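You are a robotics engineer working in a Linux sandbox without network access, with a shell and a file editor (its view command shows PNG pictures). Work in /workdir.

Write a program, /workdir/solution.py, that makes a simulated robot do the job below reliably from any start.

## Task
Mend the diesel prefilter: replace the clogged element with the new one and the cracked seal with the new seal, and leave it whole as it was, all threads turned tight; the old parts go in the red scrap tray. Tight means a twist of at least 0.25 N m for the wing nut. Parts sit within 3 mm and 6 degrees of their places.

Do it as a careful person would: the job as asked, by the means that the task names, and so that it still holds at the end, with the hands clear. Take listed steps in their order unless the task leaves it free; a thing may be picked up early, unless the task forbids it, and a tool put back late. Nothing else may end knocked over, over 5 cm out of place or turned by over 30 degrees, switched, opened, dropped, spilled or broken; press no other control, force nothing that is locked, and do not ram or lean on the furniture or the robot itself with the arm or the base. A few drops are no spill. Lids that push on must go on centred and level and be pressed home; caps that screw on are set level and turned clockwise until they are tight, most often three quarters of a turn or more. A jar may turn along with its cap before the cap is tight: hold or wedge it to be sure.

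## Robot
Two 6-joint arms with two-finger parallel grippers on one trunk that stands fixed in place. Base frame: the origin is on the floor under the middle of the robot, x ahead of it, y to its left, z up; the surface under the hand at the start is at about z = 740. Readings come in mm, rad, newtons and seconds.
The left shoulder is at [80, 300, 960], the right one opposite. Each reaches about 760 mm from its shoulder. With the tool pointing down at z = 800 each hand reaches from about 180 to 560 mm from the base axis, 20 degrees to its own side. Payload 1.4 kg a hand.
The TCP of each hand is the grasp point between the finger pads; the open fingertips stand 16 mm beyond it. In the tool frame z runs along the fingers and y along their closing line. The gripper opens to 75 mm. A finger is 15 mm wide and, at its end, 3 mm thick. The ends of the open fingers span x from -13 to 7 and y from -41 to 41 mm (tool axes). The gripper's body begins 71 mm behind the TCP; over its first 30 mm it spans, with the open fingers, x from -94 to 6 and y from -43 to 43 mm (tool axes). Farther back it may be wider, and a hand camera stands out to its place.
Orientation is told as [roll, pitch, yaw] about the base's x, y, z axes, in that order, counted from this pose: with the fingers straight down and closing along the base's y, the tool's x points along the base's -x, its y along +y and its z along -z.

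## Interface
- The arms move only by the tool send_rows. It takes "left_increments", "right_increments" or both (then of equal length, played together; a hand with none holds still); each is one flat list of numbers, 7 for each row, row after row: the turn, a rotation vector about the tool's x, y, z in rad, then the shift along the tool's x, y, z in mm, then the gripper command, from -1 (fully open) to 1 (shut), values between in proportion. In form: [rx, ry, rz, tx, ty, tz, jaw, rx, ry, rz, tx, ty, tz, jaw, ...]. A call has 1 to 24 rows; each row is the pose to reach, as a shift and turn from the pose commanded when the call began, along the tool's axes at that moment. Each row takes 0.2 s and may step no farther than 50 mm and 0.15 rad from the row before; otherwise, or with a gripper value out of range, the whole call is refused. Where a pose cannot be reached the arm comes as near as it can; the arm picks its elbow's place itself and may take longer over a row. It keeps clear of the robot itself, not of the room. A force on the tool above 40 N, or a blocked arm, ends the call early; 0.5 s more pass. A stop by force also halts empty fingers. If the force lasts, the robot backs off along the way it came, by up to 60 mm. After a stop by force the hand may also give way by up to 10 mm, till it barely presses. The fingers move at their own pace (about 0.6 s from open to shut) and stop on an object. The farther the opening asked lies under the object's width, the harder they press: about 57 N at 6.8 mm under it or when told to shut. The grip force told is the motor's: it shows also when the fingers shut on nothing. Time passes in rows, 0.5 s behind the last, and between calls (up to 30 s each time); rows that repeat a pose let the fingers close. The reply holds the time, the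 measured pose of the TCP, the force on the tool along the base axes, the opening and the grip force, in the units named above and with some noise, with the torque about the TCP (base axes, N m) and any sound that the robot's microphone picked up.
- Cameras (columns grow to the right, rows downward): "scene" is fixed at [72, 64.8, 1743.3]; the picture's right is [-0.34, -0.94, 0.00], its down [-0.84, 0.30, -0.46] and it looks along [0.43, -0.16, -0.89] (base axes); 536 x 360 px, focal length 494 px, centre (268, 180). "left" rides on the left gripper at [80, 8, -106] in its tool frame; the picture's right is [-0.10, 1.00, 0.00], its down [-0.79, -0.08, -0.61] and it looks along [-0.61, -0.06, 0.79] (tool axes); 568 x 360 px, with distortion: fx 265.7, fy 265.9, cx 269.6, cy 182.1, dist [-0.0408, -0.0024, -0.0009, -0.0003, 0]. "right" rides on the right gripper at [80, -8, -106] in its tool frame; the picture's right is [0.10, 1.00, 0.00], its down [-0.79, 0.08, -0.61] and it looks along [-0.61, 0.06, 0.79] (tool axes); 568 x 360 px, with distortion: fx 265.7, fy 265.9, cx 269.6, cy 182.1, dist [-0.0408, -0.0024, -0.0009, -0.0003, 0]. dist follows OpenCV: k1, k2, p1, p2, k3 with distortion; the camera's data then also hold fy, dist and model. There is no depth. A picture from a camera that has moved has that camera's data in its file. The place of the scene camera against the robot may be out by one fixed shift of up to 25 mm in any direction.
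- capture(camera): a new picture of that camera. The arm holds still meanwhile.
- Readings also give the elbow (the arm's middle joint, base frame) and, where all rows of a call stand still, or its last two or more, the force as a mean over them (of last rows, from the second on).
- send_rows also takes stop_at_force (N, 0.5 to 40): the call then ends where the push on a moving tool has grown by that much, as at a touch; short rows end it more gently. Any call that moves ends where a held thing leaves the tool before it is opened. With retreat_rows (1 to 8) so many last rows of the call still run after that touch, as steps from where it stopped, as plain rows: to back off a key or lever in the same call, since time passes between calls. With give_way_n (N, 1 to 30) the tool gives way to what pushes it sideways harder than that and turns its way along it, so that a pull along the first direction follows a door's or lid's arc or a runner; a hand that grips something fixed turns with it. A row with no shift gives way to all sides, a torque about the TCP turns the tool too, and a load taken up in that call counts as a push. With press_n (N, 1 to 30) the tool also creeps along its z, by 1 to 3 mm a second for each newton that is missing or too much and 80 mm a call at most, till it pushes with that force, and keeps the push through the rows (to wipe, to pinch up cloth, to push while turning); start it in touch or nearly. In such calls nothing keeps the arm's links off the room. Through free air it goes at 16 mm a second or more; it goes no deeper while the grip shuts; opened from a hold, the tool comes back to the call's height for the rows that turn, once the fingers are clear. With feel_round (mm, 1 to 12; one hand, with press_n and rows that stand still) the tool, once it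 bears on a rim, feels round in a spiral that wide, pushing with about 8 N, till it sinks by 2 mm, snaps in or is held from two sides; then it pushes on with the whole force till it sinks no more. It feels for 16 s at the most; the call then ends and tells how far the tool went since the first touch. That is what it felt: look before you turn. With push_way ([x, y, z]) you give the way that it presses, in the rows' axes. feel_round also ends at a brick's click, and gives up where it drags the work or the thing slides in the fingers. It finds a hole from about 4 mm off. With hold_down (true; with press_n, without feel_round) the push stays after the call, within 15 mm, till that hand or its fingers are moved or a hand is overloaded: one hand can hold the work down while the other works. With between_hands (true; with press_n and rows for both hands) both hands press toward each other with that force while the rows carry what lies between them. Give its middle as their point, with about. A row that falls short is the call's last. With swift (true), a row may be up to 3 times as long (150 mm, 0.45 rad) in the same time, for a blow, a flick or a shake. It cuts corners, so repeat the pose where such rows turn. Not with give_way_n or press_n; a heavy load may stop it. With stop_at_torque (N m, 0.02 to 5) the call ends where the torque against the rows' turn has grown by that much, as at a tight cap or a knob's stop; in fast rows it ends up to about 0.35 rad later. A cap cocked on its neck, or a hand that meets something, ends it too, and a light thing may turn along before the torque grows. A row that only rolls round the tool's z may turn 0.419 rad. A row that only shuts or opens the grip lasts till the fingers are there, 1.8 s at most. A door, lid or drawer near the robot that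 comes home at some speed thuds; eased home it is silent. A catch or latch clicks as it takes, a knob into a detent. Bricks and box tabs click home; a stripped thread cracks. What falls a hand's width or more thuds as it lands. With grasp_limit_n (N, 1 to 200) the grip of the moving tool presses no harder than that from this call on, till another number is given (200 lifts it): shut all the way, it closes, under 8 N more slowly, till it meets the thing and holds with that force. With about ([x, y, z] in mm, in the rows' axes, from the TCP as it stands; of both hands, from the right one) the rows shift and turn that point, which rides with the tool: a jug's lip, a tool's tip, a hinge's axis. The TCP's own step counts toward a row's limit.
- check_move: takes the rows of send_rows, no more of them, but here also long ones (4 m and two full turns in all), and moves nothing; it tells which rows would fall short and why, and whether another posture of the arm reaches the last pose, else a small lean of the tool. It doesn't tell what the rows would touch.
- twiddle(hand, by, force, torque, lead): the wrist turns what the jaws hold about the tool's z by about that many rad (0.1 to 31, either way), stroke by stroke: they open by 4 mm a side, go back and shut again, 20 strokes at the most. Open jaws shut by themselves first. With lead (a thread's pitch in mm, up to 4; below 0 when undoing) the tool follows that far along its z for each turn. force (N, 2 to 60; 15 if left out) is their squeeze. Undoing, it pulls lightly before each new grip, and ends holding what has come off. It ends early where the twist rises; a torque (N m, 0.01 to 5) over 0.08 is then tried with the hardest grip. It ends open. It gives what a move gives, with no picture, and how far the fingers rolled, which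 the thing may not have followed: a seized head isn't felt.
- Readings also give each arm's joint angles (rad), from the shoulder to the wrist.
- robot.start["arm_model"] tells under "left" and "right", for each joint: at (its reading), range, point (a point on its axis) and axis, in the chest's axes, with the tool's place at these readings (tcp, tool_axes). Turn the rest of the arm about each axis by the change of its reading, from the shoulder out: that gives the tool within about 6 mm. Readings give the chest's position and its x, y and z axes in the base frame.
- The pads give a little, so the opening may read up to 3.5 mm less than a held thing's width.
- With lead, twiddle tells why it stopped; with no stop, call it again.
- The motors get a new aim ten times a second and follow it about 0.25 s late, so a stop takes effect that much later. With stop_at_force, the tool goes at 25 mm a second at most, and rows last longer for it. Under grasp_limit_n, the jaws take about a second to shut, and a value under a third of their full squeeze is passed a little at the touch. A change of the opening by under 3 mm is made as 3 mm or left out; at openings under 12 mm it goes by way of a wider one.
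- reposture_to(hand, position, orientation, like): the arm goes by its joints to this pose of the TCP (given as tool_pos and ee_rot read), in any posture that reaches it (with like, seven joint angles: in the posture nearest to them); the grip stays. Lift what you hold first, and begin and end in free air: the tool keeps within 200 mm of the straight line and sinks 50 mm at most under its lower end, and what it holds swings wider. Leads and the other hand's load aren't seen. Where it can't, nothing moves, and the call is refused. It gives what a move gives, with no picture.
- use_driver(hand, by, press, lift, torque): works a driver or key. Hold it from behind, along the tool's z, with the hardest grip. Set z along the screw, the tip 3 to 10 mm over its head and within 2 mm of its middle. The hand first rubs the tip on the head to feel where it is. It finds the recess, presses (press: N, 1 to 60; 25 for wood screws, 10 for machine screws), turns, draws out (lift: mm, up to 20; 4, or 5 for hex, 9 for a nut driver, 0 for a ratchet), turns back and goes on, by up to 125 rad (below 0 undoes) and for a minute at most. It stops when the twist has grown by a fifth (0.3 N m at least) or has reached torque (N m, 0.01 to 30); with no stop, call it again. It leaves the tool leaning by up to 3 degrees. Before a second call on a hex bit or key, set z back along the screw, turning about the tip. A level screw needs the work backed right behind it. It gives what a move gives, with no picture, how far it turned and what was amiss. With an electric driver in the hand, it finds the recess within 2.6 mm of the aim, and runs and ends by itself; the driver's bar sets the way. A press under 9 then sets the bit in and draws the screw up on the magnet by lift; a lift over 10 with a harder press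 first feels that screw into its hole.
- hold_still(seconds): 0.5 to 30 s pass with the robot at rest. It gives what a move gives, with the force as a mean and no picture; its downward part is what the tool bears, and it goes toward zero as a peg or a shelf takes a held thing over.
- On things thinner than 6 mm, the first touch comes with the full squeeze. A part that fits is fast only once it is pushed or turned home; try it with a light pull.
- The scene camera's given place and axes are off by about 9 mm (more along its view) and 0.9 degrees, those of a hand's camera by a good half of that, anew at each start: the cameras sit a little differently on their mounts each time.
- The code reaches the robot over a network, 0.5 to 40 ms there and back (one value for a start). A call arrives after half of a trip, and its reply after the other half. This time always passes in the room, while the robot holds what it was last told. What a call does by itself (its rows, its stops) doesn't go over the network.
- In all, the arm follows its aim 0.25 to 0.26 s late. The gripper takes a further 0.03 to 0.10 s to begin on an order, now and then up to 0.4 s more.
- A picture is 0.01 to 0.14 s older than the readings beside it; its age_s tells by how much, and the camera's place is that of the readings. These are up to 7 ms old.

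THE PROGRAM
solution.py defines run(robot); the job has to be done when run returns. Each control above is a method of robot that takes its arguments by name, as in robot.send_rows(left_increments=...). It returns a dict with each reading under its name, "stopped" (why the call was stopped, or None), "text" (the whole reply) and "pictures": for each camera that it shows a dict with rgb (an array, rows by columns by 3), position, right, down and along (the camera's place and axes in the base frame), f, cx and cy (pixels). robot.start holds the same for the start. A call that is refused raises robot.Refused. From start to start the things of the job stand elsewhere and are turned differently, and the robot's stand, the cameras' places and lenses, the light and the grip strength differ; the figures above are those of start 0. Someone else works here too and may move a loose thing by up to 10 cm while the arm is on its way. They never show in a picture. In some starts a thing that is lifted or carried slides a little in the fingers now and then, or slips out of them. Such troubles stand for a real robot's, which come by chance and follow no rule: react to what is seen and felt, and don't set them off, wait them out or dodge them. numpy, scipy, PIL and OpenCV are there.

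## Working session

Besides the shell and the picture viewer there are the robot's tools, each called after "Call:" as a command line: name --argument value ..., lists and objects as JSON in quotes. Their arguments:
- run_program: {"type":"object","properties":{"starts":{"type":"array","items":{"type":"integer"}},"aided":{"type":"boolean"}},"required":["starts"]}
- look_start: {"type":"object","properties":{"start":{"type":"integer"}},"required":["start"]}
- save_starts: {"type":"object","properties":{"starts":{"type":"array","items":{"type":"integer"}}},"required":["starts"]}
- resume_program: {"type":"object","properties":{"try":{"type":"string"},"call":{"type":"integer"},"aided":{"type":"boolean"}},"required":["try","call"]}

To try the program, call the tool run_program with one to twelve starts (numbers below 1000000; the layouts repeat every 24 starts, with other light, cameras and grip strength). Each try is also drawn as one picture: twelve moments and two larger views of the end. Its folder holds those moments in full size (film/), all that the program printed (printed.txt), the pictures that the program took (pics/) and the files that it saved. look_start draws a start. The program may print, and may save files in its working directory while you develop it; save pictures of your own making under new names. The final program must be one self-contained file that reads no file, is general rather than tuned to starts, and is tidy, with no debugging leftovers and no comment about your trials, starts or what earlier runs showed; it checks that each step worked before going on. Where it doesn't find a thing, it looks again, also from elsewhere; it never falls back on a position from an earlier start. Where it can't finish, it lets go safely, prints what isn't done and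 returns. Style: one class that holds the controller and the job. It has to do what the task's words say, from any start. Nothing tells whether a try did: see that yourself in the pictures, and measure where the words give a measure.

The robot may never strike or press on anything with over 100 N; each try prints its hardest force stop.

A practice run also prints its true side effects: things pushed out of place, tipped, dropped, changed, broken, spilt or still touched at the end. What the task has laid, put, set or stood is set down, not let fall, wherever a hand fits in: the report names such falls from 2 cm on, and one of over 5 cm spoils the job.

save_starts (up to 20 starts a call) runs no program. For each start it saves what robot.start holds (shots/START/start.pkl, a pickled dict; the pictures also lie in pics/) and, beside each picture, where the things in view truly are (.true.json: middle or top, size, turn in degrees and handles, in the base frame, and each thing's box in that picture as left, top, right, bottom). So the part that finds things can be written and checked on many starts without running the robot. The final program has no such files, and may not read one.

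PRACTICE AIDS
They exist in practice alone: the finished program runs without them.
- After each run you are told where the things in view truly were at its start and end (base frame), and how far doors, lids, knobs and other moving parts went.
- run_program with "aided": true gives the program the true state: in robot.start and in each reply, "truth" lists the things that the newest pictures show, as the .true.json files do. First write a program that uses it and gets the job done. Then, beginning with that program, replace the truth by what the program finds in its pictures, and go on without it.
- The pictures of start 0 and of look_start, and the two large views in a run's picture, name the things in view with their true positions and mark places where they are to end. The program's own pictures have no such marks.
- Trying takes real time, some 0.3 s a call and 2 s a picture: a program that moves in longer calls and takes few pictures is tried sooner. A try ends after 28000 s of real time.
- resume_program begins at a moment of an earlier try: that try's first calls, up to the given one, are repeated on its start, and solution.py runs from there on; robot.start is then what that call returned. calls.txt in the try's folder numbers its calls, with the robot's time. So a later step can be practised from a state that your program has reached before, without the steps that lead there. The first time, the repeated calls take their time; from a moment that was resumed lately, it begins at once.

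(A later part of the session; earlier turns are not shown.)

```bash
cd /workdir && cat src/30_class.py src/40_vision.py
```

```text
# ---------------------------------------------------------------- the arms' errors
# What is estimated for each arm, as slices of one vector, and how well it is known beforehand.

OFFSETS, SAG, PLAY, MOUNT, STAND = (slice(6 * i, 6 * i + 6) for i in range(5))
USUAL_ERRORS = np.zeros(30)
USUAL_ERRORS[PLAY] = np.array([-0.18, -0.02, 0, 0, -0.09, -0.03]) * DEGREE
ERROR_SIZES = np.r_[
    np.full(6, 2.2 * DEGREE),
    np.array([0.01, 0.8, 0.8, 0.8, 0.8, 0.01]) * DEGREE,
    np.array([0.1, 0.05, 0.05, 0.05, 0.08, 0.08]) * DEGREE,
    3.5, 3.5, 7, np.full(3, 0.35 * DEGREE),
    20, 20, 15, 1.2 * DEGREE, 1.2 * DEGREE, 3 * DEGREE]
JOINT_SLACK = np.array([0.06, 0.04, 0.04, 0.06, 0.06, 0.06]) * DEGREE
STIFFNESS = np.array([80, 75, 75, 10, 10, 10]) * 1e3
LAG = np.array([3, 6.5, 5, 4.7, 5, 4]) * 1e-3
DRIFT = np.repeat([3, 0.02], 3)
LONGEST_ROW = np.array([49, 0.147])


class PrefilterMender:
    """The controller of both arms, what they see, and the job itself."""

    def __init__(self, robot):
        self.robot = robot
        self.reading = robot.start
        self.arms = [self.build_arm(name) for name in HANDS]
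        self.things, self.surveys, self.last_seen, self.setbacks = {}, [], None, 0
        self.random = np.random.default_rng(0)

    # ------------------------------------------------------------ kinematics

    def build_arm(self, name):
        """An arm's link lengths, joint ranges and state, from the model in the first reading."""
        model, used = self.reading["arm_model"][name], [0, 1, 3, 4, 5, 6]
        chest = np.array(self.reading["chest position"])
        points, axes = np.array(model["point"])[used] + chest, np.array(model["axis"])[used]
        tool = frame(Rotation.from_matrix(np.transpose(model["tool_axes"])).as_rotvec(),
                     model["tcp"] + chest)
        shoulder = np.r_[points[0, :2], points[1, 2]]
        wrist = points[5] + axes[5] * ((points[4] - points[5]) @ axes[5])
        arm = SimpleNamespace(
            name=name, side=np.sign(shoulder[1]), shoulder=shoulder,
            links=np.linalg.norm(np.diff([shoulder, *points[1:4], wrist], axis=0), axis=1),
            wrist=carry(np.linalg.inv(tool), wrist)[0], limits=None,
            errors=USUAL_ERRORS.copy(), doubt=np.diag(ERROR_SIZES ** 2),
            sightings=[], finger_sightings=[], play=np.zeros(6), slack=np.zeros(6), trimmed=np.zeros(6),
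            gain=np.ones(3, np.float32), width=OPEN, at_home=False, load=None, grip=None, hold=None)
        joints = self.inverse(arm, tool)[0]
        own_axes = gap(tool, self.forward(arm, joints + 0.1 * np.eye(6)))[:, 3:] @ tool[:3, :3].T
        sense = np.sign((own_axes * axes).sum(1))
        room = np.array(model["range"])[used].T - np.array(model["at"])[used]
        arm.limits = np.sort(joints + sense * room, axis=0)
        arm.aim = self.read_pose(arm)
        arm.joints = arm.goal = self.inverse(arm, arm.aim)[0]
        picture = self.reading["pictures"][name]
        axes = np.c_[picture["right"], picture["down"], picture["along"]]
        camera = frame(Rotation.from_matrix(axes).as_rotvec(), picture["position"])
        arm.mount = np.linalg.inv(arm.aim) @ camera
        return arm

    def read(self, arm, what):
        return np.array(self.reading[f"{arm.name}_{what}"], float)

    def opening(self, arm):
        return float(self.read(arm, "opening"))

    def read_pose(self, arm):
        turn = Rotation.from_euler("xyz", self.read(arm, "ee_rot")).as_rotvec()
        return frame(turn, self.read(arm, "tool_pos")) @ turned(Y, np.pi)

    @staticmethod
    def forward(arm, joints):
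        """The tool's pose at these joint angles, for a faultless arm."""
        pitches = np.cumsum(joints[..., 1:4], -1)
        out = arm.links[0] + np.sin(pitches) @ arm.links[1:]
        up = np.cos(pitches) @ arm.links[1:]
        return (frame(np.multiply.outer(joints[..., 0], Z), arm.shoulder)
                @ frame(np.multiply.outer(pitches[..., 2], Y), np.stack([out, 0 * out, up], -1))
                @ turned(X, joints[..., 4]) @ turned(Z, joints[..., 5]) @ shifted(-arm.wrist))

    @staticmethod
    def inverse(arm, pose):
        """Joint angles for a pose, and the angle left to the nearest limit (negative: no reach)."""
        wrist = carry(pose, arm.wrist)[..., 0, :] - arm.shoulder
        swing = bearing(wrist)
        local = turned(Z, -swing) @ pose
        pitch = np.arctan2(local[..., 0, 2], local[..., 2, 2]) % (2 * np.pi)
        inset, upper, fore, hand = arm.links
        out = np.hypot(wrist[..., 0], wrist[..., 1]) - inset - hand * np.sin(pitch)
        up = wrist[..., 2] - hand * np.cos(pitch)
        stretch = (out ** 2 + up ** 2 - upper ** 2 - fore ** 2) / (2 * upper * fore)
        elbow = np.arccos(np.clip(stretch, -1, 1))
        lift = np.arctan2(out, up) - np.arctan2(fore * np.sin(elbow), upper + fore * np.cos(elbow))
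        joints = np.stack([swing, lift, elbow, pitch - lift - elbow,
                           -np.arcsin(np.clip(local[..., 1, 2], -1, 1)),
                           np.arctan2(local[..., 1, 0], local[..., 1, 1])], -1)
        if arm.limits is None:
            return joints, None
        room = np.minimum(joints - arm.limits[0], arm.limits[1] - joints).min(-1)
        return joints, np.minimum(room, elbow - 0.3)

    @staticmethod
    def joint_errors(errors, joints, play):
        """How far the joints truly stand from their readings: offset, sag and play."""
        upper, fore, hand = np.moveaxis(np.sin(np.cumsum(joints[..., 1:4], -1)), -1, 0)
        weight = np.stack([0 * hand, 0.55 * upper + 0.4 * fore + 0.1 * hand, fore + 0.3 * hand,
                           hand, np.sin(joints[..., 4]), 0 * hand], -1)
        return errors[OFFSETS] + errors[SAG] * weight + errors[PLAY] * play

    @staticmethod
    def stand(arm, errors):
        return shifted(arm.shoulder) @ step(errors[STAND]) @ shifted(-arm.shoulder)

    def true_pose(self, arm, errors, joints, play):
        true_joints = joints + self.joint_errors(errors, joints, play)
        return self.stand(arm, errors) @ self.forward(arm, true_joints)

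    def tool(self, arm):
        """Where the tool truly is."""
        return self.true_pose(arm, arm.errors, arm.joints + arm.slack, arm.play)

    def solve(self, arm, pose):
        """The joint readings at which the tool truly has this pose, and the room to the limits."""
        true_joints, room = self.inverse(arm, np.linalg.inv(self.stand(arm, arm.errors)) @ pose)
        joints = true_joints
        for _ in range(2):
            joints = true_joints - self.joint_errors(arm.errors, joints, arm.play)
        joints = joints - arm.slack
        spare = np.minimum(joints - arm.limits[0], arm.limits[1] - joints).min(-1)
        return joints, np.minimum(np.minimum(spare, joints[..., 2] - 0.3), room)

    # ------------------------------------------------------------ moving

    def note(self, reply):
        """Take in a reply's readings."""
        self.reading = reply
        for arm in self.arms:
            joints = self.inverse(arm, self.read_pose(arm))[0]
            self.track(arm, joints)

    @staticmethod
    def track(arm, joints):
        """Follow on which side each joint's play is taken up."""
        moved = joints - arm.joints
        arm.play = np.clip(arm.play + moved / 0.004, -1, 1)
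        arm.slack = arm.slack * np.exp(-np.abs(moved).max() / 0.5)
        arm.joints = joints

    def send(self, arm, path, widths=None, **options):
        """Play a path of joint angles, one row each. Returns why it was stopped, or None.

        Each joint's aim runs ahead by as much as friction makes the joint trail it.
        """
        path = np.atleast_2d(path)
        widths = np.broadcast_to(arm.width if widths is None else widths, len(path))
        ahead, aims = np.zeros(6), []
        for before, joints in zip(np.vstack([arm.goal, path]), path):
            ahead = np.clip(ahead + (joints - before) / 0.003, -1, 1)
            aims.append(joints + LAG * ahead)
        poses = self.forward(arm, np.array(aims))
        if np.allclose(path, arm.goal, atol=1e-7):
            poses[:] = arm.aim
        lead = gap(arm.aim, poses[0])
        extra = int((np.linalg.norm(lead.reshape(2, 3), axis=1) / LONGEST_ROW).max()
                    / (3 if "swift" in options else 1))
        poses = np.r_[arm.aim @ step(np.outer(np.linspace(0, 1, extra + 2)[1:], lead)), poses[1:]]
        path, widths = (np.r_[values[[0] * extra], values] for values in (path, widths))
        for first in range(0, len(poses), 24):
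            part = slice(first, first + 24)
            rows = gap(arm.aim, poses[part])
            rows = np.c_[rows[:, 3:], rows[:, :3], np.clip(1 - 2 * widths[part] / OPEN, -1, 1)]
            self.reading = self.robot.send_rows(
                **{f"{arm.name}_increments": rows.round(7).ravel().tolist()}, **options)
            arm.aim, arm.goal, arm.width = poses[part][-1], path[part][-1], widths[part][-1]
            stopped = self.reading["stopped"]
            if "out of reach" in self.reading["text"]:
                stopped = stopped or "out of reach"
            if stopped:
                self.take_over(arm, self.reading)
            else:
                if np.abs(path[part] - arm.joints).max() > 0.05:
                    miss = self.inverse(arm, self.read_pose(arm))[0] - arm.goal
                    for joints in path[part]:
                        self.track(arm, joints + miss)
                self.note(self.reading)
            if arm.load and ("left the tool" in (stopped or "") or self.opening(arm) < 2.5):
                name, arm.load, self.last_seen = arm.load, None, (self.tool(arm) @ arm.hold)[:3, 3]
                raise Setback(f"the {name} has slipped out of the fingers")
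            if stopped:
                return stopped
        return None

    def take_over(self, arm, reply):
        """Go on from where a stopped call has left the arm."""
        self.note(reply)
        arm.aim, arm.goal, arm.trimmed = self.read_pose(arm), arm.joints, np.zeros(6)

    def trim(self, arm):
        """Put most of what the hand is off its path down to drift, as far as drift can go."""
        miss = gap(self.forward(arm, arm.goal), self.read_pose(arm))
        size = np.linalg.norm(miss / DRIFT)
        total = arm.trimmed + miss * size ** 2 / (1 + size ** 2)
        self.retrim(arm, total / max(1, np.linalg.norm(total / DRIFT) / 2.3))

    @staticmethod
    def retrim(arm, total):
        arm.aim, arm.trimmed, arm.goal = arm.aim @ step(total - arm.trimmed), total, arm.joints

    def goal_tool(self, arm):
        """Where the tool would truly be if it followed its path exactly."""
        return self.true_pose(arm, arm.errors, arm.goal + arm.slack, arm.play)

    def paced(self, arm, corners, pace, turn=0.115):
        """Rows along a path of joint angles, none longer than the pace."""
        corners = np.vstack([arm.goal, corners])
        fine = np.vstack([corners[:1]] + [np.linspace(a, b, 13)[1:]
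                                          for a, b in zip(corners, corners[1:])])
        poses = self.forward(arm, fine)
        steps = np.linalg.norm(gap(poses[:-1], poses[1:]).reshape(-1, 2, 3), axis=2)
        return self.rows_by_time(fine, (steps / (pace, turn)).max(1))

    @staticmethod
    def rows_by_time(path, durations):
        time = np.r_[0, np.cumsum(durations + 1e-9)]
        moments = np.linspace(0, time[-1], int(np.ceil(time[-1])) + 1)[1:]
        return np.transpose([np.interp(moments, time, column) for column in path.T])

    def glide(self, arm, goal, pace=20.0, rest=0, **options):
        """Move the tool in a straight line."""
        start = self.goal_tool(arm)
        poses = start @ step(np.outer(np.linspace(0, 1, 9)[1:], gap(start, goal)))
        path = self.paced(arm, self.solve(arm, poses)[0], pace)
        return self.send(arm, np.vstack([path] + [path[-1:]] * rest), **options)

    def settle(self, arm, goal, aside, point=(0, 0, 0), height=3.5, tries=6):
        """Nudge the arm until a point on the tool is no farther aside of its goal than this.

        The last millimetres are made with the wrist, whose friction counts least.
        """
        for attempt in range(tries + 1):
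            self.trim(arm)
            tool = self.tool(arm)
            miss = (carry(goal, point) - carry(tool, point))[0]
            near = abs(miss[2]) < height and np.linalg.norm(gap(tool, goal)[3:]) < 0.025
            if near and np.hypot(*miss[:2]) < aside:
                return True
            if attempt == tries:
                return False
            joints = self.solve(arm, goal)[0]
            if near and np.hypot(*miss[:2]) < 3.5:
                bends = 0.01 * np.eye(6)[3:5]
                bent = self.true_pose(arm, arm.errors, arm.joints + arm.slack + bends, arm.play)
                ways = carry(bent, point)[:, 0] - carry(tool, point)
                joints = arm.joints + np.linalg.solve(ways[:, :2].T, miss[:2]) @ bends
            self.send(arm, self.paced(arm, joints, 20))

    def bearing_down(self, arm, pose, force):
        """The joints' aim at which the soft arm, held at this pose, pushes straight down."""
        joints = self.solve(arm, pose)[0]
        rise = (self.forward(arm, joints + 1e-4 * np.eye(6)) - self.forward(arm, joints))[:, 2, 3]
        return joints - force * rise / 1e-4 / STIFFNESS

    def jaws(self, arm, width, rows=2, **options):
        """Open or shut the fingers where the hand stands. Returns the opening reached."""
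        self.send(arm, np.tile(arm.goal, (rows, 1)), width, **options)
        return self.opening(arm)

    # ------------------------------------------------------------ seeing

    def look(self, arm):
        """A picture of this arm's camera, its colours set by the wood of the bench."""
        picture = self.robot.capture(camera=arm.name)["pictures"][arm.name]
        image = cv2.GaussianBlur(np.asarray(picture["rgb"], np.float32), (0, 0), 0.6)
        red, blue = self.tints(image)
        wood = (red > 0.12) & (red < 0.5) & (blue < -0.2) & (blue > -0.7) & (image[..., 0] > 60)
        if wood.mean() > 0.05:
            arm.gain = np.float32([163, 125, 86]) / np.median(image[wood], axis=0)
        image = image * arm.gain
        red, blue = self.tints(image)
        view = SimpleNamespace(arm=arm, lens=picture, colours=None, opening=self.opening(arm),
                               image=np.dstack([image, 25 * red - 50 * blue]),
                               joints=arm.joints, play=arm.play, slack=arm.slack)
        view.clear = self.clear_of_fingers(view)
        return view

    @staticmethod
    def tints(image):
        logs = np.log(image[..., :3] + 10)
        return logs[..., 0] - logs[..., 1], logs[..., 2] - logs[..., 1]

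    def colours(self, view):
        """For each colour and pixel: 1 where it is that colour, -1 where not, 0 where unknown."""
        if view.colours is None:
            red, blue = self.tints(view.image)
            light = view.image[..., :3].mean(2)
            grey = (0.24 - np.hypot(red - 0.02, blue + 0.02)) / 0.06
            wood = np.minimum((1 - np.hypot((red - 0.29) / 0.2, (blue + 0.38) / 0.2)) / 0.25,
                              (light - 55) / 15)
            maps = np.clip([
                wood, grey, np.minimum(grey, (light - 125) / 25),
                np.minimum(grey, (30 - np.abs(light - 55)) / 12), (36 - view.image[..., 0]) / 10,
                np.minimum(red - 0.58, blue + 0.38) / 0.1,
                np.minimum((blue - 0.25) / 0.1, (light - 42) / 10),
                np.minimum(-0.15 - red, -0.15 - blue) / 0.1,
                (-0.62 - blue) / 0.08, (-0.43 - blue) / 0.06], -1, 1)
            maps = np.array([cv2.GaussianBlur(layer, (0, 0), 1.0) for layer in maps])
            view.colours = np.pad(maps * view.clear, ((0, 0), (1, 1), (1, 1)))
        return view.colours

    def view_tool(self, view):
        return self.true_pose(view.arm, view.arm.errors, view.joints + view.slack, view.play)

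    def camera(self, view):
        return self.view_tool(view) @ view.arm.mount @ step(view.arm.errors[MOUNT])

    @staticmethod
    def project(view, points):
        """Pixels of points given in the camera's axes."""
        lens = view.lens
        depth = np.maximum(points[..., 2], 0.6 * np.hypot(points[..., 0], points[..., 1]) + 1e-6)
        x, y = points[..., 0] / depth, points[..., 1] / depth
        k1, k2, p1, p2, k3 = lens["dist"]
        square = x * x + y * y
        scale = 1 + square * (k1 + square * (k2 + square * k3))
        column = lens["f"] * (x * scale + 2 * p1 * x * y + p2 * (square + 2 * x * x))
        row = lens["fy"] * (y * scale + 2 * p2 * x * y + p1 * (square + 2 * y * y))
        return np.stack([column + lens["cx"] - 0.5, row + lens["cy"] - 0.5], -1)

    def clear_of_fingers(self, view):
        """The pixels that the gripper leaves free."""
        to_camera = np.linalg.inv(view.arm.mount @ step(view.arm.errors[MOUNT]))
        finger = np.r_[[(7, 31, -73), (7, 25, -55)], FINGER_OUTLINE, [(-90, 2, -71)]]
        outlines = [(finger + Y * view.opening / 2) * (1, side, 1) for side in (1, -1)]
        outlines.append([(7, -62, -69), (7, 62, -69), (7, 62, -130), (7, -62, -130)])
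        covered = np.zeros(view.image.shape[:2], np.uint8)
        for outline in outlines:
            pixels = self.project(view, carry(to_camera, outline))
            cv2.fillPoly(covered, [np.round(pixels).astype(np.int32)], 1)
        covered[[0, -1]] = covered[:, [0, -1]] = 1
        return cv2.dilate(covered, np.ones((7, 7), np.uint8)) == 0

    def in_sight(self, view, points, but=()):
        """Which points the camera sees past the fingers and past the known things."""
        camera = self.camera(view)
        pixels = self.project(view, carry(np.linalg.inv(camera), points))
        pixels = np.clip(np.round(pixels), 0, np.array(view.clear.shape[::-1]) - 1).astype(int)
        held = {view.arm.load: self.view_tool(view) @ view.arm.hold} if view.arm.load else {}
        in_tool = np.abs(carry(np.linalg.inv(self.view_tool(view)), points))
        between_fingers = (in_tool < (35, view.opening / 2 + 1, 35)).all(1) & (view.opening > 22)
        clear = view.clear[pixels[:, 1], pixels[:, 0]] | between_fingers
        return clear & ~self.hidden(camera[:3, 3], points, but, held)

    def hidden(self, eye, points, but=(), held=()):
        """Which points the known things hide from the eye."""
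        hidden = np.zeros(len(points), bool)
        for name, pose in {**self.things, **dict(held)}.items():
            if name not in but:
                local = carry(np.linalg.inv(pose), np.r_[points, [eye]])
                for solid in SHAPES[name].cylinders:
                    hidden |= behind(local[:-1], local[-1], solid, 1.5) & ~self.touches(local[:-1], solid)
                    hidden |= behind(local[:-1], local[-1], solid, -0.7)
        return hidden

    @staticmethod
    def touches(points, solid):
        x, y, radius, foot, top = solid
        return ((np.hypot(points[:, 0] - x, points[:, 1] - y) < radius + 2)
                & (points[:, 2] > foot - 2) & (points[:, 2] < top + 2))

    def visible_edges(self, view, name, pose):
        """A thing's edges that this view can show, in the thing's axes."""
        eye = carry(np.linalg.inv(pose), self.camera(view)[:3, 3])[0]
        edges = SHAPES[name].edges(eye)
        seen = self.in_sight(view, carry(pose, edges[:, :3]), but=[name])
        for solid in SHAPES[name].cylinders:
            seen &= ~behind(edges[:, :3], eye, solid, -0.7)
        return edges[seen]

    def trace(self, view, relative, edges, reach):
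        """Search across each edge. Returns the pixels found, their normals, and which count."""
        pixels = self.project(view, carry(relative, edges[:, :3]))
        along = unit(self.project(view, carry(relative, edges[:, :3] + 0.1 * edges[:, 3:6]))
                     - pixels)
        normals = along[:, ::-1] * (-1, 1)
        offsets = np.arange(-reach - 1, reach + 1.01, 0.25)
        across = pixels[:, None] + offsets[:, None] * normals[:, None]
        profile = sum(cv2.remap(view.image, np.float32(across + k * along[:, None]), None,
                                cv2.INTER_LINEAR, borderMode=cv2.BORDER_REPLICATE)
                      for k in (-1, 0, 1)) / 3
        slope, offsets = (profile[:, 6:] - profile[:, :-6]) / 1.5, offsets[3:-3]
        strength = np.where(edges[:, 6:].any(1)[:, None], (slope * edges[:, None, 6:]).sum(2),
                            np.linalg.norm(slope, axis=2) / np.sqrt(3))
        before, at, after = strength[:, :-2], strength[:, 1:-1], strength[:, 2:]
        merit = at * (at >= before) * (at >= after) * np.exp(-0.5 * (offsets[1:-1] / reach) ** 2)
        best = np.arange(len(edges)), merit.argmax(1)
        fine = (before - after)[best] / (2 * (before - 2 * at + after)[best] - 1e-9)
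        found = offsets[1:-1][best[1]] + 0.25 * np.clip(fine, -1, 1)
        return pixels + found[:, None] * normals, normals, merit[best] > 3

    def align(self, view, edges_of, expected, doubt, start, reaches=(5, 3, 2, 1.5)):
        """Fit a pose to the edges in the view, given where it is expected and how surely.

        Returns the pose, the share and number of edges that match, and what the picture
        alone tells: an information matrix and its pull away from the fitted pose.
        """
        pose, prior, to_camera = start, np.linalg.inv(doubt), np.linalg.inv(self.camera(view))
        for reach in reaches:
            edges, relative = edges_of(pose), to_camera @ pose
            if len(edges) < 6:
                return SimpleNamespace(pose=start, share=0, count=0)
            pixels, normals, found = self.trace(view, relative, edges, reach)
            trials = relative @ step(np.r_[np.zeros((1, 6)), 1e-4 * np.eye(6)])
            misses = ((self.project(view, carry(trials, edges[:, :3])) - pixels) * normals).sum(2)
            miss, slope = misses[0], (misses[1:] - misses[0]).T / 1e-4
            change, back = np.zeros(6), gap(pose, expected)
            for scale in np.geomspace(reach, reach / 4, 6):
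                weighted = slope.T * 1.5 * found / (1 + ((miss + slope @ change) / scale) ** 2)
                change = np.linalg.solve(weighted @ slope + prior, prior @ back - weighted @ miss)
            pose, miss = pose @ step(change), miss + slope @ change
        matched = found & (np.abs(miss) < 0.9)
        return SimpleNamespace(pose=pose, share=matched.mean(), count=matched.sum(),
                               information=weighted @ slope, pull=-weighted @ miss)

    def likeness(self, view, patches, poses):
        """How well the colours in the view suit each pose, from -1 to 1."""
        total = np.zeros(len(poses))
        for first in range(0, len(poses), 4000):
            relative = np.linalg.inv(self.camera(view)) @ poses[first:first + 4000]
            points = carry(relative, patches[:, :3])
            normals = patches[:, 3:6] @ np.swapaxes(relative[:, :3, :3], 1, 2)
            maps = self.colours(view)
            pixels = np.clip(self.project(view, points) + 1.5, 0,
                             np.array(maps.shape[:0:-1]) - 1).astype(int)
            slant = (normals * unit(points)).sum(2)
            weights = patches[:, 7] * (slant >= patches[:, 8]) * (slant <= patches[:, 9])
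            values = maps[patches[:, 6].astype(int), pixels[..., 1], pixels[..., 0]]
            total[first:first + 4000] = (values * weights).sum(1) / np.abs(weights).sum(1)
        return total

    def home_in(self, view, patches, pose, doubt):
        """The pose near this one that suits the colours best, by narrowing random trials."""
        mean, cloud, prior = np.zeros(6), doubt, np.linalg.inv(doubt)
        for _ in range(7):
            trials = mean + self.random.normal(size=(600, 6)) @ np.linalg.cholesky(cloud).T
            trials[0] = mean
            merit = (self.likeness(view, patches, pose @ step(trials))
                     - 0.004 * ((trials @ prior) * trials).sum(1))
            best = trials[np.argsort(-merit)[:30]]
            mean, cloud = best[:10].mean(0), np.cov(best.T) + 0.002 * doubt
        return pose @ step(mean)

    # ------------------------------------------------------------ calibrating

    def sight_fingers(self, view):
        """Measure from the open fingers how the camera sits on the hand."""
        arm, tool, edges = view.arm, self.view_tool(view), finger_edges(view.opening)
        swings = gap(np.eye(4), arm.mount @ step(np.diag(ERROR_SIZES[MOUNT]))
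                     @ np.linalg.inv(arm.mount))
        starts = [(0, 0, 0)] if arm.finger_sightings else product((-1.2, 0, 1.2), repeat=3)
        fits = [self.align(view, lambda _: edges, tool, swings.T @ swings,
                           tool @ step(np.array(start) @ swings[:3]), (12, 7, 4, 2, 1.5))
                for start in starts]
        fit = max(fits, key=lambda fit: fit.share)
        if fit.share > 0.7:
            arm.finger_sightings.append(self.sighting(view, fit, spread(0.1, 0.001)))
            self.calibrate(arm)
            view.clear = self.clear_of_fingers(view)

    def sighting(self, view, fit, slack):
        """What a fit tells about the arm: a pose seen from the camera, and its weight."""
        doubt = np.linalg.inv(fit.information + np.linalg.inv(spread(30, 0.3)))
        seen = np.linalg.inv(self.camera(view)) @ fit.pose
        return SimpleNamespace(joints=view.joints, play=view.play, seen=seen,
                               bias=doubt @ fit.pull,
                               weight=np.linalg.inv(np.linalg.cholesky(doubt + slack)))

    def head_miss(self, arm, errors, joints, play, seen):
        """How far from its place the head appears with these errors."""
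        camera = self.true_pose(arm, errors, joints, play) @ arm.mount @ step(errors[MOUNT])
        return gap(self.things["head"], camera @ seen)

    def calibrate(self, arm):
        """Estimate the arm's errors from all sightings of the head and of the fingers."""
        def stacked(sightings, field):
            return np.array([getattr(sighting, field) for sighting in sightings])

        def misses(errors):
            rows = [gap(np.eye(4), arm.mount @ step(errors[MOUNT]) @ sighting.seen)
                    for sighting in arm.finger_sightings]
            if arm.sightings:
                rows += list(self.head_miss(arm, errors, *(
                    stacked(arm.sightings, field) for field in ("joints", "play", "seen"))))
            return np.einsum("nij,nj->ni", weights, rows + biases)

        everything = arm.finger_sightings + arm.sightings
        weights, biases = stacked(everything, "weight"), stacked(everything, "bias")
        for attempt in range(3):
            miss = misses(arm.errors)
            trust = np.repeat(1 / (1 + (miss ** 2).sum(1) / 20 * (attempt > 0)), 6)
            slope = np.transpose([(misses(arm.errors + 1e-3 * nudge) - miss).ravel() / 1e-3
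                                  for nudge in np.diag(ERROR_SIZES)])
            doubt = np.linalg.inv(slope.T @ (slope * trust[:, None]) + np.eye(30))
            pull = slope.T @ (trust * miss.ravel()) + (arm.errors - USUAL_ERRORS) / ERROR_SIZES
            arm.errors = arm.errors - ERROR_SIZES * (doubt @ pull)
        arm.doubt = doubt * np.outer(ERROR_SIZES, ERROR_SIZES)

    def sight_head(self, view, stack=("head",), start=None):
        """Fix the camera's place by the filter's head, and by parts that sit centred on it."""
        arm, head = view.arm, self.things["head"]

        def edges_of(pose):
            known = dict(self.things)
            moved = pose @ np.linalg.inv(head)
            self.things = {name: moved @ place for name, place in known.items()}
            edges = [self.visible_edges(view, name, self.things[name])
                     + SEATS.get(name, 0) * np.eye(10)[2] for name in stack]
            self.things = known
            return np.concatenate(edges)

        seen = np.linalg.inv(self.camera(view)) @ head
        joints = view.joints + view.slack
        by_errors = np.transpose([self.head_miss(arm, arm.errors + nudge, joints, view.play, seen)
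                                  for nudge in 1e-5 * np.eye(30)]) / 1e-5
        by_slack = self.head_miss(arm, arm.errors, joints + np.diag(JOINT_SLACK), view.play, seen).T
        doubt = by_errors @ arm.doubt @ by_errors.T + 6 * by_slack @ by_slack.T + spread(0.3, 0.001)
        if start is None:
            patches = np.concatenate([SHAPES[name].patches + SEATS.get(name, 0) * np.eye(10)[2]
                                      for name in stack])
            vague = np.trace(doubt[:3, :3]) > 4 ** 2
            start = self.home_in(view, patches, head, doubt) if vague else head
        fit = self.align(view, edges_of, head, doubt, start, (7, 5, 3, 2, 1.5))
        if fit.share < 0.6 or fit.count < 45:
            return False
        sighting = self.sighting(view, fit, by_slack @ by_slack.T)
        arm.sightings.append(sighting)
        self.calibrate(arm)
        miss = self.head_miss(arm, arm.errors, view.joints, view.play, sighting.seen)
        miss = sighting.weight.T @ sighting.weight @ (miss + sighting.bias)
        view.slack = -JOINT_SLACK * (by_slack.T @ miss)
        if view.joints is arm.joints:
            arm.slack = view.slack
        return True

    def seat(self, name):
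        return self.things["head"] @ shifted(SEATS[name] * Z)
```

```bash
cd /workdir && cat src/45_find.py src/50_plan.py
```

```text
    # ------------------------------------------------------------ finding

    def recognise(self, view, name, pose, doubt, start=None):
        """Fit a thing that is expected near a pose, first by its colours and then by its edges.

        Its apparent size gives its distance only to a percent or two, so that counts less.
        """
        patches = SHAPES[name].looks(pose)
        if start is None:
            start = self.home_in(view, patches, pose, doubt)
        ray = np.r_[0.015 * (np.linalg.inv(pose) @ self.camera(view))[:3, 3], 0, 0, 0]
        apparent = doubt + np.outer(ray, ray)
        fit = self.align(view, lambda pose: self.visible_edges(view, name, pose), pose, apparent, start)
        fit.likeness = self.likeness(view, patches, fit.pose[None])[0]
        change = gap(pose, fit.pose)
        pull = np.linalg.solve(apparent, change)
        fit.pose = pose @ step(doubt @ pull)
        fit.merit = fit.likeness / 2 + fit.share * fit.count / (fit.count + 8) - 0.004 * change @ pull
        fit.sure = fit.likeness > 0.25 and fit.share > 0.6 and fit.count > 30
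        fit.likely = fit.sure or (fit.likeness > 0.5 and fit.merit > 0.66)
        return fit

    @staticmethod
    def best(fits):
        return max(fits, key=lambda fit: fit.merit, default=None)

    def unexplained(self, view, name):
        """The view without the colours of those known things that look like this one."""
        free = np.ones(view.clear.shape, np.uint8)
        for other, pose in self.things.items():
            if other != name and SHAPES[name].colour in SHAPES[other].patches[:, 6]:
                for hull in SHAPES[other].hulls:
                    pixels = self.project(view, carry(np.linalg.inv(self.camera(view)) @ pose, hull))
                    cv2.fillConvexPoly(free, cv2.convexHull(np.round(pixels).astype(np.int32)), 0)
        return SimpleNamespace(**{**vars(view), "colours": self.colours(view) * np.pad(free, 1)})

    def ground(self, name):
        """The points on which a thing may lie: on the bench, the filter's plate or the tray."""
        stride = SHAPES[name].stride
        places = grid(np.arange(150, 800, stride), np.arange(-620, 620, stride), [BENCH])
        if "leaflet" in self.things and name != "leaflet":
            x, y, _ = carry(np.linalg.inv(self.things["leaflet"] @ LEAFLET_FACE), places).T
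            places = places[(x < -10) | (np.abs(y) > 220 + x)]
        for base in {"head", "tray"} & set(self.things) if name in GRIPS else ():
            middle, half = SHAPES[base].boxes[0]
            local = carry(np.linalg.inv(self.things[base] @ middle), places)
            places[(np.abs(local) < half)[:, :2].all(1), 2] += middle[2, 3] + half[2]
        return places

    def search(self, view, name):
        """Fits of a thing at the places on the bench where the view has its colours."""
        view = self.unexplained(view, name)
        shape, to_camera = SHAPES[name], np.linalg.inv(self.camera(view))
        unlike = np.uint8(self.colours(view)[shape.colour] < 0.2)
        away = cv2.distanceTransform(unlike, cv2.DIST_L2, 3) / view.lens["f"]
        places, fits = self.ground(name), []
        for rest in shape.rests:
            middle = carry(rest, shape.middle)[0]
            points = carry(to_camera, places + middle * Z)
            pixels = (self.project(view, points) + 1.5).astype(int)
            inside = ((pixels > 0) & (pixels < np.array(away.shape[::-1]) - 1)).all(1)
            near = away[tuple(pixels[inside].T[::-1])] * points[inside, 2] < shape.hollow
            period = shape.symmetry if abs(rest[2, 2]) > 0.99 else 2 * np.pi
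            yaws = np.arange(0, period + 1e-9, shape.yaw_stride)
            poses = (shifted(places[inside][near])[:, None] @ turned(Z, yaws)
                     @ shifted(middle * (-1, -1, 0)) @ rest).reshape(-1, 4, 4)
            merit = self.likeness(view, shape.looks(rest), poses)
            for _ in range(5):
                if not len(merit) or merit.max() < 0.15:
                    break
                pose = poses[merit.argmax()]
                merit[np.linalg.norm(poses[:, :3, 3] - pose[:3, 3], axis=1) < 5 * shape.stride] = -1
                doubt = spread((8, 8, 3 if lean(rest) < 1 else 1),
                               (0.015, 0.015, 0.2 if period else 0.001), pose)
                if not view.arm.sightings:
                    doubt = spread(8, (0.05, 0.05, 0.1))
                fits.append(self.recognise(view, name, pose, doubt))
        return [fit for fit in fits if fit.likely]

    def spot(self, views, name):
        """Search whole views for a thing, and note its place. Returns whether it was found."""
        fit = self.best([fit for view in views for fit in self.search(view, name)])
        if fit:
            self.things[name] = fit.pose
        return fit is not None

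    def measure(self, view, name):
        """Measure a thing afresh, close to where it was last seen. Returns whether it is there."""
        pose, shape = self.things[name], SHAPES[name]
        yaw = 0.1 if shape.symmetry or abs(pose[2, 2]) < 0.9 else 0.001
        height = 6 if name in RINGS else 0.5 if self.fallen(name) else 2
        fit = self.recognise(view, name, pose, spread((6, 6, height), (0.01, 0.01, yaw), pose))
        if self.fallen(name):
            fit.sure = fit.likely
        if name in GRIPS and fit.share < 0.85 and not (self.fallen(name) and fit.sure):
            askew = self.recognise(view, name, pose, spread(8, (0.25, 0.25, yaw), pose))
            fit = askew if askew.merit > fit.merit + 0.12 else fit
        if fit.sure:
            self.things[name] = fit.pose
        return fit.sure

    def ring_on_spigot(self, view, name, way, tilt, rise):
        """Fit a ring that leans this way on the spigot: the more it leans, the farther aside it lies."""
        pose = shifted(self.seat(name)[:3, 3]) @ turned(Z, way) @ frame(tilt * Y, (30 * tilt ** 2 - 3 * tilt, 0, rise))
        fit = self.recognise(view, name, pose, spread((0.7 + 3 * tilt, 0.7 + 3 * tilt, 2.5),
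                                                      (0.06 + tilt / 8, 0.06 + tilt / 8, 0.001)))
        core = carry(np.linalg.inv(self.things["head"]) @ fit.pose, circle(SEAL_RADIUS, 3, 24))
        fit.merit -= 0.2 * lean(fit.pose) + 0.08 * max(0, -distance(SHAPES["head"], core).min())
        return fit

    def measure_on_stud(self, view, name):
        """Measure a part that has the stud through it. Returns whether it is there."""
        seat = self.seat(name)
        if name in RINGS:
            fit = self.best(self.ring_on_spigot(view, name, *trial) for trial in [
                *product([0], [0], [0, 5, 10]), *product(SPINS[::3], [0.25, 0.5], [8])])
            fit = self.ring_on_spigot(view, name, bearing(fit.pose[:3, 2]), lean(fit.pose),
                                      np.clip((fit.pose - seat)[2, 3], 0, 11))
        elif name == "nut":
            doubt = spread((0.8, 0.8, 4), (0.015, 0.015, 0.25))
            fit = self.best(self.recognise(view, name, seat @ frame(yaw * Z, 4 * Z), doubt)
                            for yaw in SPINS[:12:2])
        else:
            doubt = spread((0.8, 0.8, 2), (0.01, 0.01, 0.001))
            fit = self.best(self.recognise(view, name, pose, doubt, pose)
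                            for pose in seat @ shifted(np.outer(range(0, 21, 4), Z)))
        there = fit.share > 0.55 and fit.count > 12 and fit.likeness > 0.05
        if not there and name not in RINGS:
            doubt = spread((4, 4, 5), (0.15, 0.15, 0.25))
            fit = self.best(self.recognise(view, name, seat @ frame(yaw * Z, 12 * Z), doubt)
                            for yaw in SPINS[:12:2])
            there = fit.sure
        if there:
            self.things[name] = fit.pose
        return there

    def measure_rest(self, view):
        """Find the wooden rest by its edges, and so tell whether the new seal lies on it."""
        def at_height(height):
            ray = (seal - self.camera(view))[:3, 3]
            return shifted(ray * (BENCH + height - seal[2, 3]) / ray[2]) @ seal

        seal = self.things["new seal"]
        poses = shifted(at_height(12)[:3, 3] - 12 * Z) @ turned(Z, np.arange(0, np.pi, 0.15))
        if "rest" in self.things:
            poses = np.r_[poses, shifted(grid(*[range(-18, 19, 6)] * 2, [0])) @ self.things["rest"]]
        doubt = spread((3, 3, 0.5), (0.005, 0.005, 0.08))
        fit = max((self.recognise(view, "rest", pose, doubt, pose) for pose in poses),
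                  key=lambda fit: fit.count)
        if fit.share > 0.6 and fit.count > 25:
            self.things["rest"] = fit.pose
        on_rest = "rest" in self.things and np.linalg.norm(self.middle("rest") - seal[:3, 3]) < 35
        if lean(seal) < 0.1 and abs(seal[2, 3] - BENCH - 12 * on_rest) < 7:
            self.things["new seal"] = at_height(12 * on_rest)

    def middle(self, name):
        return carry(self.things[name], SHAPES[name].middle)[0]

    def fallen(self, name):
        return bool(lean(self.things[name]) > 0.4) and name not in RINGS

    def on_stud(self, name):
        return np.hypot(*(self.middle(name) - self.things["head"][:3, 3])[:2]) < 20

    def review(self, view, but=()):
        """Check that the loose things in view still lie where they did. Returns whether all do."""
        unmoved = True
        for name in list(self.things):
            if name in ("head", "rest", *but) or self.on_stud(name):
                continue
            pose = self.things[name]
            patches = SHAPES[name].looks(pose)
            if self.in_sight(view, carry(pose, patches[:, :3]), but=[name]).mean() < 0.85:
                continue
            near = self.home_in(view, patches, pose, spread(5, 0.02))
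            if self.likeness(view, patches, near[None])[0] < 0.2 and self.spot([view], name):
                unmoved &= np.linalg.norm(gap(pose, self.things[name])[:3]) < 12
        return unmoved

    def look_at(self, point, name=None, distance=140, side=0.0):
        """A picture of a point from a free place, by the arm that has the better one."""
        turns, tilts = grid(np.arange(-4, 5) * 0.4, [-0.3, -0.05, 0.2, 0.45, 0.7]).T
        choices = []
        for arm, farther in product(self.fit_arms(), (0, 60)):
            poses = (tool_pose(point, bearing(point - arm.shoulder) + turns, tilts)
                     @ shifted(-(distance + farther) * Z))
            cost = self.strain(arm, poses[:, None], OPEN, margin=20)
            cost += (turns - side) ** 2 + 4 * (tilts - 0.2) ** 2 + farther / 60 + 1.5 * arm.at_home
            around_it = point + circle(25, 0, 8)
            for index in np.flatnonzero(np.isfinite(cost)):
                eye = (poses[index] @ arm.mount)[:3, 3]
                cost[index] += 8 * self.hidden(eye, around_it, but=[name]).mean()
            choices.append((cost.min(), arm, poses[cost.argmin()]))
        cost, arm, pose = min(choices, key=lambda choice: choice[0])
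        if not np.isfinite(cost):
            raise Setback("no camera can be brought over the place")
        self.travel(arm, pose, OPEN)
        return self.look_round(arm)

    def look_round(self, arm):
        """A picture with the hand at rest, tied to the filter's head if that is near."""
        self.jaws(arm, arm.width, 1)
        view = self.look(arm)
        if np.hypot(*(self.tool(arm) - self.things["head"])[:2, 3]) < 120:
            self.sight_head(view)
        return view

    def confirm(self, name):
        """Take a close look at a thing, from one side after another. Returns whether it is there."""
        for side in (0, 1.2, -1.2):
            view = self.look_at(self.middle(name), name, side=side)
            if self.fallen(name):
                self.spot([view], name)
            if self.on_stud(name):
                if self.measure_on_stud(view, name):
                    return True
            elif self.measure(view, name):
                if name == "new seal":
                    self.measure_rest(view)
                self.review(view, but=[name])
                return True
            else:
                self.spot([view], name)
        self.last_seen = self.middle(name)
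        del self.things[name]
        return False

    def locate(self, name):
        """Find a thing: where it was last seen, else on the stud, else anywhere on the bench."""
        if name in self.things and self.confirm(name):
            return
        if name in SEATS and np.hypot(*(self.last_seen - self.things["head"][:3, 3])[:2]) < 40:
            view = self.look_at(carry(self.seat(name), SHAPES[name].middle)[0], name)
            if self.measure_on_stud(view, name) or self.spot([view], name) and self.confirm(name):
                return
        places = grid([270, 480], [-400, -140, 140, 400], [BENCH])
        places = places[np.argsort(np.linalg.norm(places - self.last_seen, axis=1))]
        for side, place in [*product([0], places), *product([1.2, -1.2], places[:3])]:
            with suppress(Setback):
                if self.spot([self.look_at(place, None, 230, side)], name) and self.confirm(name):
                    return
        raise Setback(f"the {name} is nowhere to be seen")

    # ------------------------------------------------------------ planning

    def clearance(self, arm, joints, balls, but=(), worth=1.0):
        """For each set of joint angles: how far balls on the tool stay from everything known."""
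        centres, radii = balls[:, :3], balls[:, 3]
        points = carry(self.true_pose(arm, arm.errors, joints + arm.slack, arm.play), centres)
        straight = self.true_pose(arm, arm.errors, joints * (1, 1, 1, 1, 0, 0), arm.play)
        points[:, :1] = carry(straight, arm.wrist - 70 * X)
        x, y, z = np.moveaxis(carry(self.forward(arm, joints), centres), -1, 0)
        from_body = np.min([np.hypot(np.maximum(x - BEAM_FRONT, 0), np.maximum(z - BEAM_TOP, 0)) - 20,
                            np.hypot(x - arm.shoulder[0], y - arm.shoulder[1]) - 68, x - MAST,
                            arm.side * y + OTHER_ARM], axis=0)
        free = np.minimum(points[..., 2] - BENCH - radii, 3 * (from_body - radii) / worth)
        for name, pose in self.things.items():
            if name not in but:
                low, high = SHAPES[name].bounds
                local = (points - pose[:3, 3]) @ pose[:3, :3]
                beyond = np.maximum(low - local, local - high).max(-1) - radii
                near = beyond * worth < np.minimum((free * worth).min(1, keepdims=True), 80)
                apart = distance(SHAPES[name], local[near]) - np.broadcast_to(radii, near.shape)[near]
                free[near] = np.minimum(free[near], apart)
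        return (free * worth).min(1)

    def strain(self, arm, ways, width, but=(), margin=2.0):
        """The cost of each way (a row of tool poses): infinite if out of reach or blocked.

        At work on a part the fingertips are placed most exactly, so their room is worth more.
        """
        joints, room = self.solve(arm, ways)
        room, cost, balls = room.min(1), np.full(len(ways), np.inf), gripper_balls(width)
        worth = np.interp(balls[:, 2], (-55, -14, 12), (1, 2, 5)) if but else 1.0
        for chunk in np.array_split(np.flatnonzero(room > 0.06), len(ways) // 200 + 1):
            if len(chunk):
                free = self.clearance(arm, joints[chunk].reshape(-1, 6), balls, but, worth)
                free = free.reshape(len(chunk), -1).min(1) - margin
                cost[chunk] = np.where(free > 0, 20 / (np.abs(free) + 2) + 0.2 / room[chunk], np.inf)
        return cost + self.whim(len(cost))

    def whim(self, count=None):
        """A random cost that grows with each setback, so that a retry goes another way."""
        return self.setbacks * self.random.random(count)

    def within_reach(self, arm, poses):
        """The pose(s), leaning outward by as little as the arm needs to get there."""
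        pivots = shifted(poses[..., :3, 3])
        axes = np.cross(unit((poses[..., :3, 3] - arm.shoulder) * (1, 1, 0)), Z)
        leaning = pivots @ turned(axes, np.arange(0, 0.5, 0.01)) @ np.linalg.inv(pivots) @ poses
        least = np.minimum(self.solve(arm, leaning)[1], 0.05).argmax(0)
        return np.take_along_axis(leaning, np.asarray(least)[None, ..., None, None], 0)[0]

    def way_out(self, places, tools):
        """Tool poses from a part's place upward, till the part is free of the stud or the bench."""
        over_stud = np.linalg.norm((places - self.things["head"])[..., :2, 3], axis=-1) < 20
        lift = np.where(over_stud, BENCH + STUD_TOP + 14 - places[..., 2, 3], 45)
        return shifted(np.multiply.outer(np.multiply.outer(lift, [0, 0.15, 0.4, 0.7, 1]), Z)) @ tools[..., None, :, :]

    def best_stance(self, arm, name, tool, width, places, costs):
        """The cheapest of these places for a part, with the tool so on it, and its cost."""
        tools = places @ tool
        costs = costs + 3 * np.maximum(np.abs(tools[:, 2, 1]) - abs(tool[2, 1]), 0)
        best = np.inf, None
        for chunk in np.array_split(np.argsort(costs), len(costs) // 100 + 1):
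            if costs[chunk[0]] + 1 < best[0]:
                cost = costs[chunk] + self.strain(arm, self.way_out(places[chunk], tools[chunk]), width, [name])
                if cost.min() < best[0]:
                    best = cost.min(), places[chunk[cost.argmin()]]
        return best

    def spins(self, name, grip):
        """The poses that all mean the same place of a part, and their costs with this grip.

        A ring is best taken where it is highest, and upright only where it lies on something.
        """
        spins = SPINS if name != "nut" else SPINS[[0, 12] + self.fallen(name) * [1, 11, 13, 23]]
        poses = self.things[name] @ turned(Z, spins)
        if name not in RINGS:
            return poses, np.zeros(len(poses))
        under = carry(poses, grid([1 - SEAL_RADIUS], [-9, 9], [-4]))
        height = under[..., 2].mean(1)
        free = np.min([under[..., 2].ravel() - BENCH] + [
            distance(SHAPES[other], carry(np.linalg.inv(pose), under.reshape(-1, 3)))
            for other, pose in self.things.items() if other != name], axis=0)
        backed = (free.reshape(-1, 2) < 0).all(1)
        return poses, np.where(backed == grip.backed, (height.max() - height) / 2, np.inf)

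    def plan(self, name, where, places, costs):
        """The arm, grip and spin with which a part is best brought to one of these places."""
        best = SimpleNamespace(cost=np.inf)
        for grip, arm in product(GRIPS[name], self.fit_arms()):
            cost = grip.cost + arm.at_home + self.whim()
            if grip.makeshift and not self.fallen(name):
                cost += 30 if where == "bench" and not self.on_stud(name) else np.inf
            if cost < best.cost:
                taking, start = self.best_stance(arm, name, grip.tool, grip.gape, *self.spins(name, grip))
                cost += taking
            if cost < best.cost:
                cost += self.best_stance(arm, name, grip.tool, grip.gape, places, costs)[0]
            if cost < best.cost:
                best = SimpleNamespace(cost=cost, arm=arm, grip=grip, start=start)
        return best if np.isfinite(best.cost) else None

    @staticmethod
    def stances(name, points, costs, tilts=(0,)):
        """The poses of a part put down on these points, at each spin and tilt, and their costs."""
        shape, tipped = SHAPES[name], turned(Y, np.array(tilts))
        lowest = carry(tipped, shape.shell)[..., 2].min(1, keepdims=True)
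        tipped = shifted(carry(tipped, shape.middle)[:, 0] * (-1, -1, 0) - lowest * Z) @ tipped
        poses = shifted(points)[:, None, None] @ turned(Z, SPINS)[:, None] @ tipped
        costs = np.reshape(costs, (-1, 1, 1)) + 4 * np.abs(tilts)
        return poses.reshape(-1, 4, 4), np.broadcast_to(costs, poses.shape[:3]).ravel()

    def nearest_arm(self, point):
        return min(self.fit_arms(), key=lambda arm: np.hypot(*(point - arm.shoulder)[:2]))

    def parking(self, name, source, onward):
        """Free places on the bench between two points, with room for a hand, and their costs."""
        points = grid(np.arange(240, 600, 15), np.arange(-480, 481, 15), [BENCH])
        cost = (np.linalg.norm(points - source, axis=1) + np.linalg.norm(points - onward, axis=1)) / 300
        cost += (np.maximum(300 - points[:, 0], 0) / 40) ** 2
        for end in (source, onward):
            out = np.linalg.norm((points - self.nearest_arm(end).shoulder)[:, :2], axis=1)
            cost += (np.maximum(np.abs(out - 360) - 80, 0) / 25) ** 2
        radius, _, height = SHAPES[name].bounds[1]
        for other, pose in self.things.items():
            if other != name:
                free = distance(SHAPES[other], carry(np.linalg.inv(pose), points + 5 * Z)) - radius
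                wanted = 35 + 0.7 * min(max(height, SHAPES[other].bounds[1][2]), 92)
                cost += np.where(free > 25, (np.maximum(wanted - free, 0) / 25) ** 2, np.inf)
        bare = np.max([self.likeness(view, BARE_BENCH, shifted(points)) for view in self.surveys], axis=0)
        cost += 6 * np.maximum(0.7 - bare, 0)
        chosen = []
        for index in np.argsort(cost)[:150]:
            if len(chosen) < 6 and all(np.linalg.norm(points[index] - points[i]) > 40 for i in chosen):
                chosen.append(index)
        return points[chosen], cost[chosen]

    def tray_places(self, name):
        """Free places in the tray, and their costs."""
        local = grid([-18, 0, 18], [-48, -24, 0, 24, 48], [4])
        points = carry(self.things["tray"], local) * (1, 1, 0) + (BENCH + local) * Z
        cost = np.abs(local[:, 0]) / 60
        if name not in RINGS:
            cost += (48 - np.abs(local[:, 1])) / 30
        for other in set(GRIPS) & set(self.things) - {name}:
            apart = np.linalg.norm((points - self.middle(other))[:, :2], axis=1)
            cost += np.where(apart > 62, 120 / (apart + 60), np.inf)
        return points, cost

    def destinations(self, name, source, goal, fallen):
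        """Where a part may go, best first: its goal, or the bench, ever less upright.

        If it has to stay on its side, it is laid across the arm, where it is easily stood up.
        """
        if goal == "stud" and not fallen:
            yield goal, self.stances(name, carry(self.things["head"], GATES[name][1] * Z), 0)
        tilts = (0.15, 0.3, 0.45) if name in RINGS else (0,)
        if goal == "tray":
            yield goal, self.stances(name, *self.tray_places(name), tilts + fallen * (1.57, -1.57))
        parking = self.parking(name, source, self.middle("tray" if goal == "tray" else "head"))
        yield "bench", self.stances(name, *parking, tilts)
        for tilt in (*np.linspace(0, SHAPES[name].steady, 4)[1:], 1.57, 1.9):
            poses, costs = self.stances(name, *parking, (tilt, -tilt))
            outward = bearing(poses[:, :3, 3] - self.nearest_arm(source).shoulder)
            askew = np.cos(bearing(poses[:, :3, 2]) - outward) - 0.3
            yield "bench", (poses, costs + 20 * askew ** 2 * (tilt > 1))

    def raised(self, arm, pose, balls, height):
        """Joint angles from a pose up to where all the balls are this high, drawn in if need be."""
        rise = BENCH + height - (carry(pose, balls[:, :3])[:, 2] - np.maximum(balls[:, 3], 0)).min()
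        inward = unit((arm.shoulder - pose[:3, 3]) * (1, 1, 0))
        path = []
        for up in np.linspace(0, rise, int(max(rise, 0) / 40) + 2)[1:] if rise > 3 else []:
            joints, room = self.solve(arm, shifted(up * Z + np.outer(np.arange(0, 240, 15), inward)) @ pose)
            path.append(np.clip(joints[np.argmax(np.minimum(room, 0.06))],
                                arm.limits[0] + 0.05, arm.limits[1] - 0.05))
        return path

    def route(self, arm, goal, width):
        """Rows of joint angles to a pose, over the top of things and slowly near them."""
        balls = gripper_balls(width)
        if arm.load:
            shell = carry(arm.hold, SHAPES[arm.load].shell)
            balls = np.r_[balls, np.c_[shell, np.zeros(len(shell))]]
        start, end, routes = self.goal_tool(arm), self.solve(arm, goal)[0], []
        between = frame((arm.goal[0] + end[0]) / 2 * Z, arm.shoulder) @ tool_pose([370, 0, 30], 0, 0.2)
        for first, second, *detour in ((0, 0), (110, 110), (190, 110), (110, 190), (190, 190),
                                       (220, 220, self.solve(arm, between)[0])):
            corners = np.array([*self.raised(arm, start, balls, first), *detour,
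                                *self.raised(arm, goal, balls, second)[::-1], end])
            path = np.vstack([arm.goal, self.paced(arm, corners, 7, 0.04)])
            poses = self.true_pose(arm, arm.errors, path, arm.play)
            free = self.clearance(arm, path, balls)
            moves = np.diff(carry(poses, balls[::8, :3]), axis=0)
            lowest = carry(poses, balls[:, :3])[..., 2].min(1) - BENCH
            pace = np.clip(10 + 0.2 * free[1:], 10, np.where(lowest[1:] > 180, 40, 24))
            time = np.maximum(np.linalg.norm(moves, axis=2).max(1) / pace,
                              np.linalg.norm(gap(poses[:-1], poses[1:])[:, 3:], axis=1) / 0.115)
            sideways = np.linalg.norm(moves[..., :2], axis=2).max(1)
            cost = (time @ (1 + (np.maximum(25 - free[1:], 0) / 5) ** 2)
                    + sideways @ (lowest[1:] < 100) / 3)
            if free.min() > min(4, free[0] - 2, free[-1] - 2):
                routes.append((cost, path, time))
        if not routes:
            raise Setback("there is no free way for the hand")
        return self.rows_by_time(*min(routes, key=lambda route: route[0])[1:])

    def travel(self, arm, goal, width=None):
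        """Bring the tool to a pose through free air, with the other arm out of the way."""
        for other in self.arms:
            if other is not arm:
                self.go_home(other)
        width = arm.width if width is None or arm.load else width
        self.follow_route(arm, goal, width)

    def follow_route(self, arm, goal, width):
        self.trim(arm)
        arm.at_home, arm.trimmed = False, np.zeros(6)
        self.insist(self.send(arm, self.route(arm, goal, max(width, self.opening(arm))), width))

    def go_home(self, arm):
        if not arm.at_home:
            home = tool_pose([270, arm.side * 440, BENCH + 260], arm.side * 0.3, 0.2)
            self.follow_route(arm, home, arm.width)
            arm.at_home = True

    @staticmethod
    def insist(stopped):
        if stopped:
            raise Setback(f"a move was stopped: {stopped}")
```

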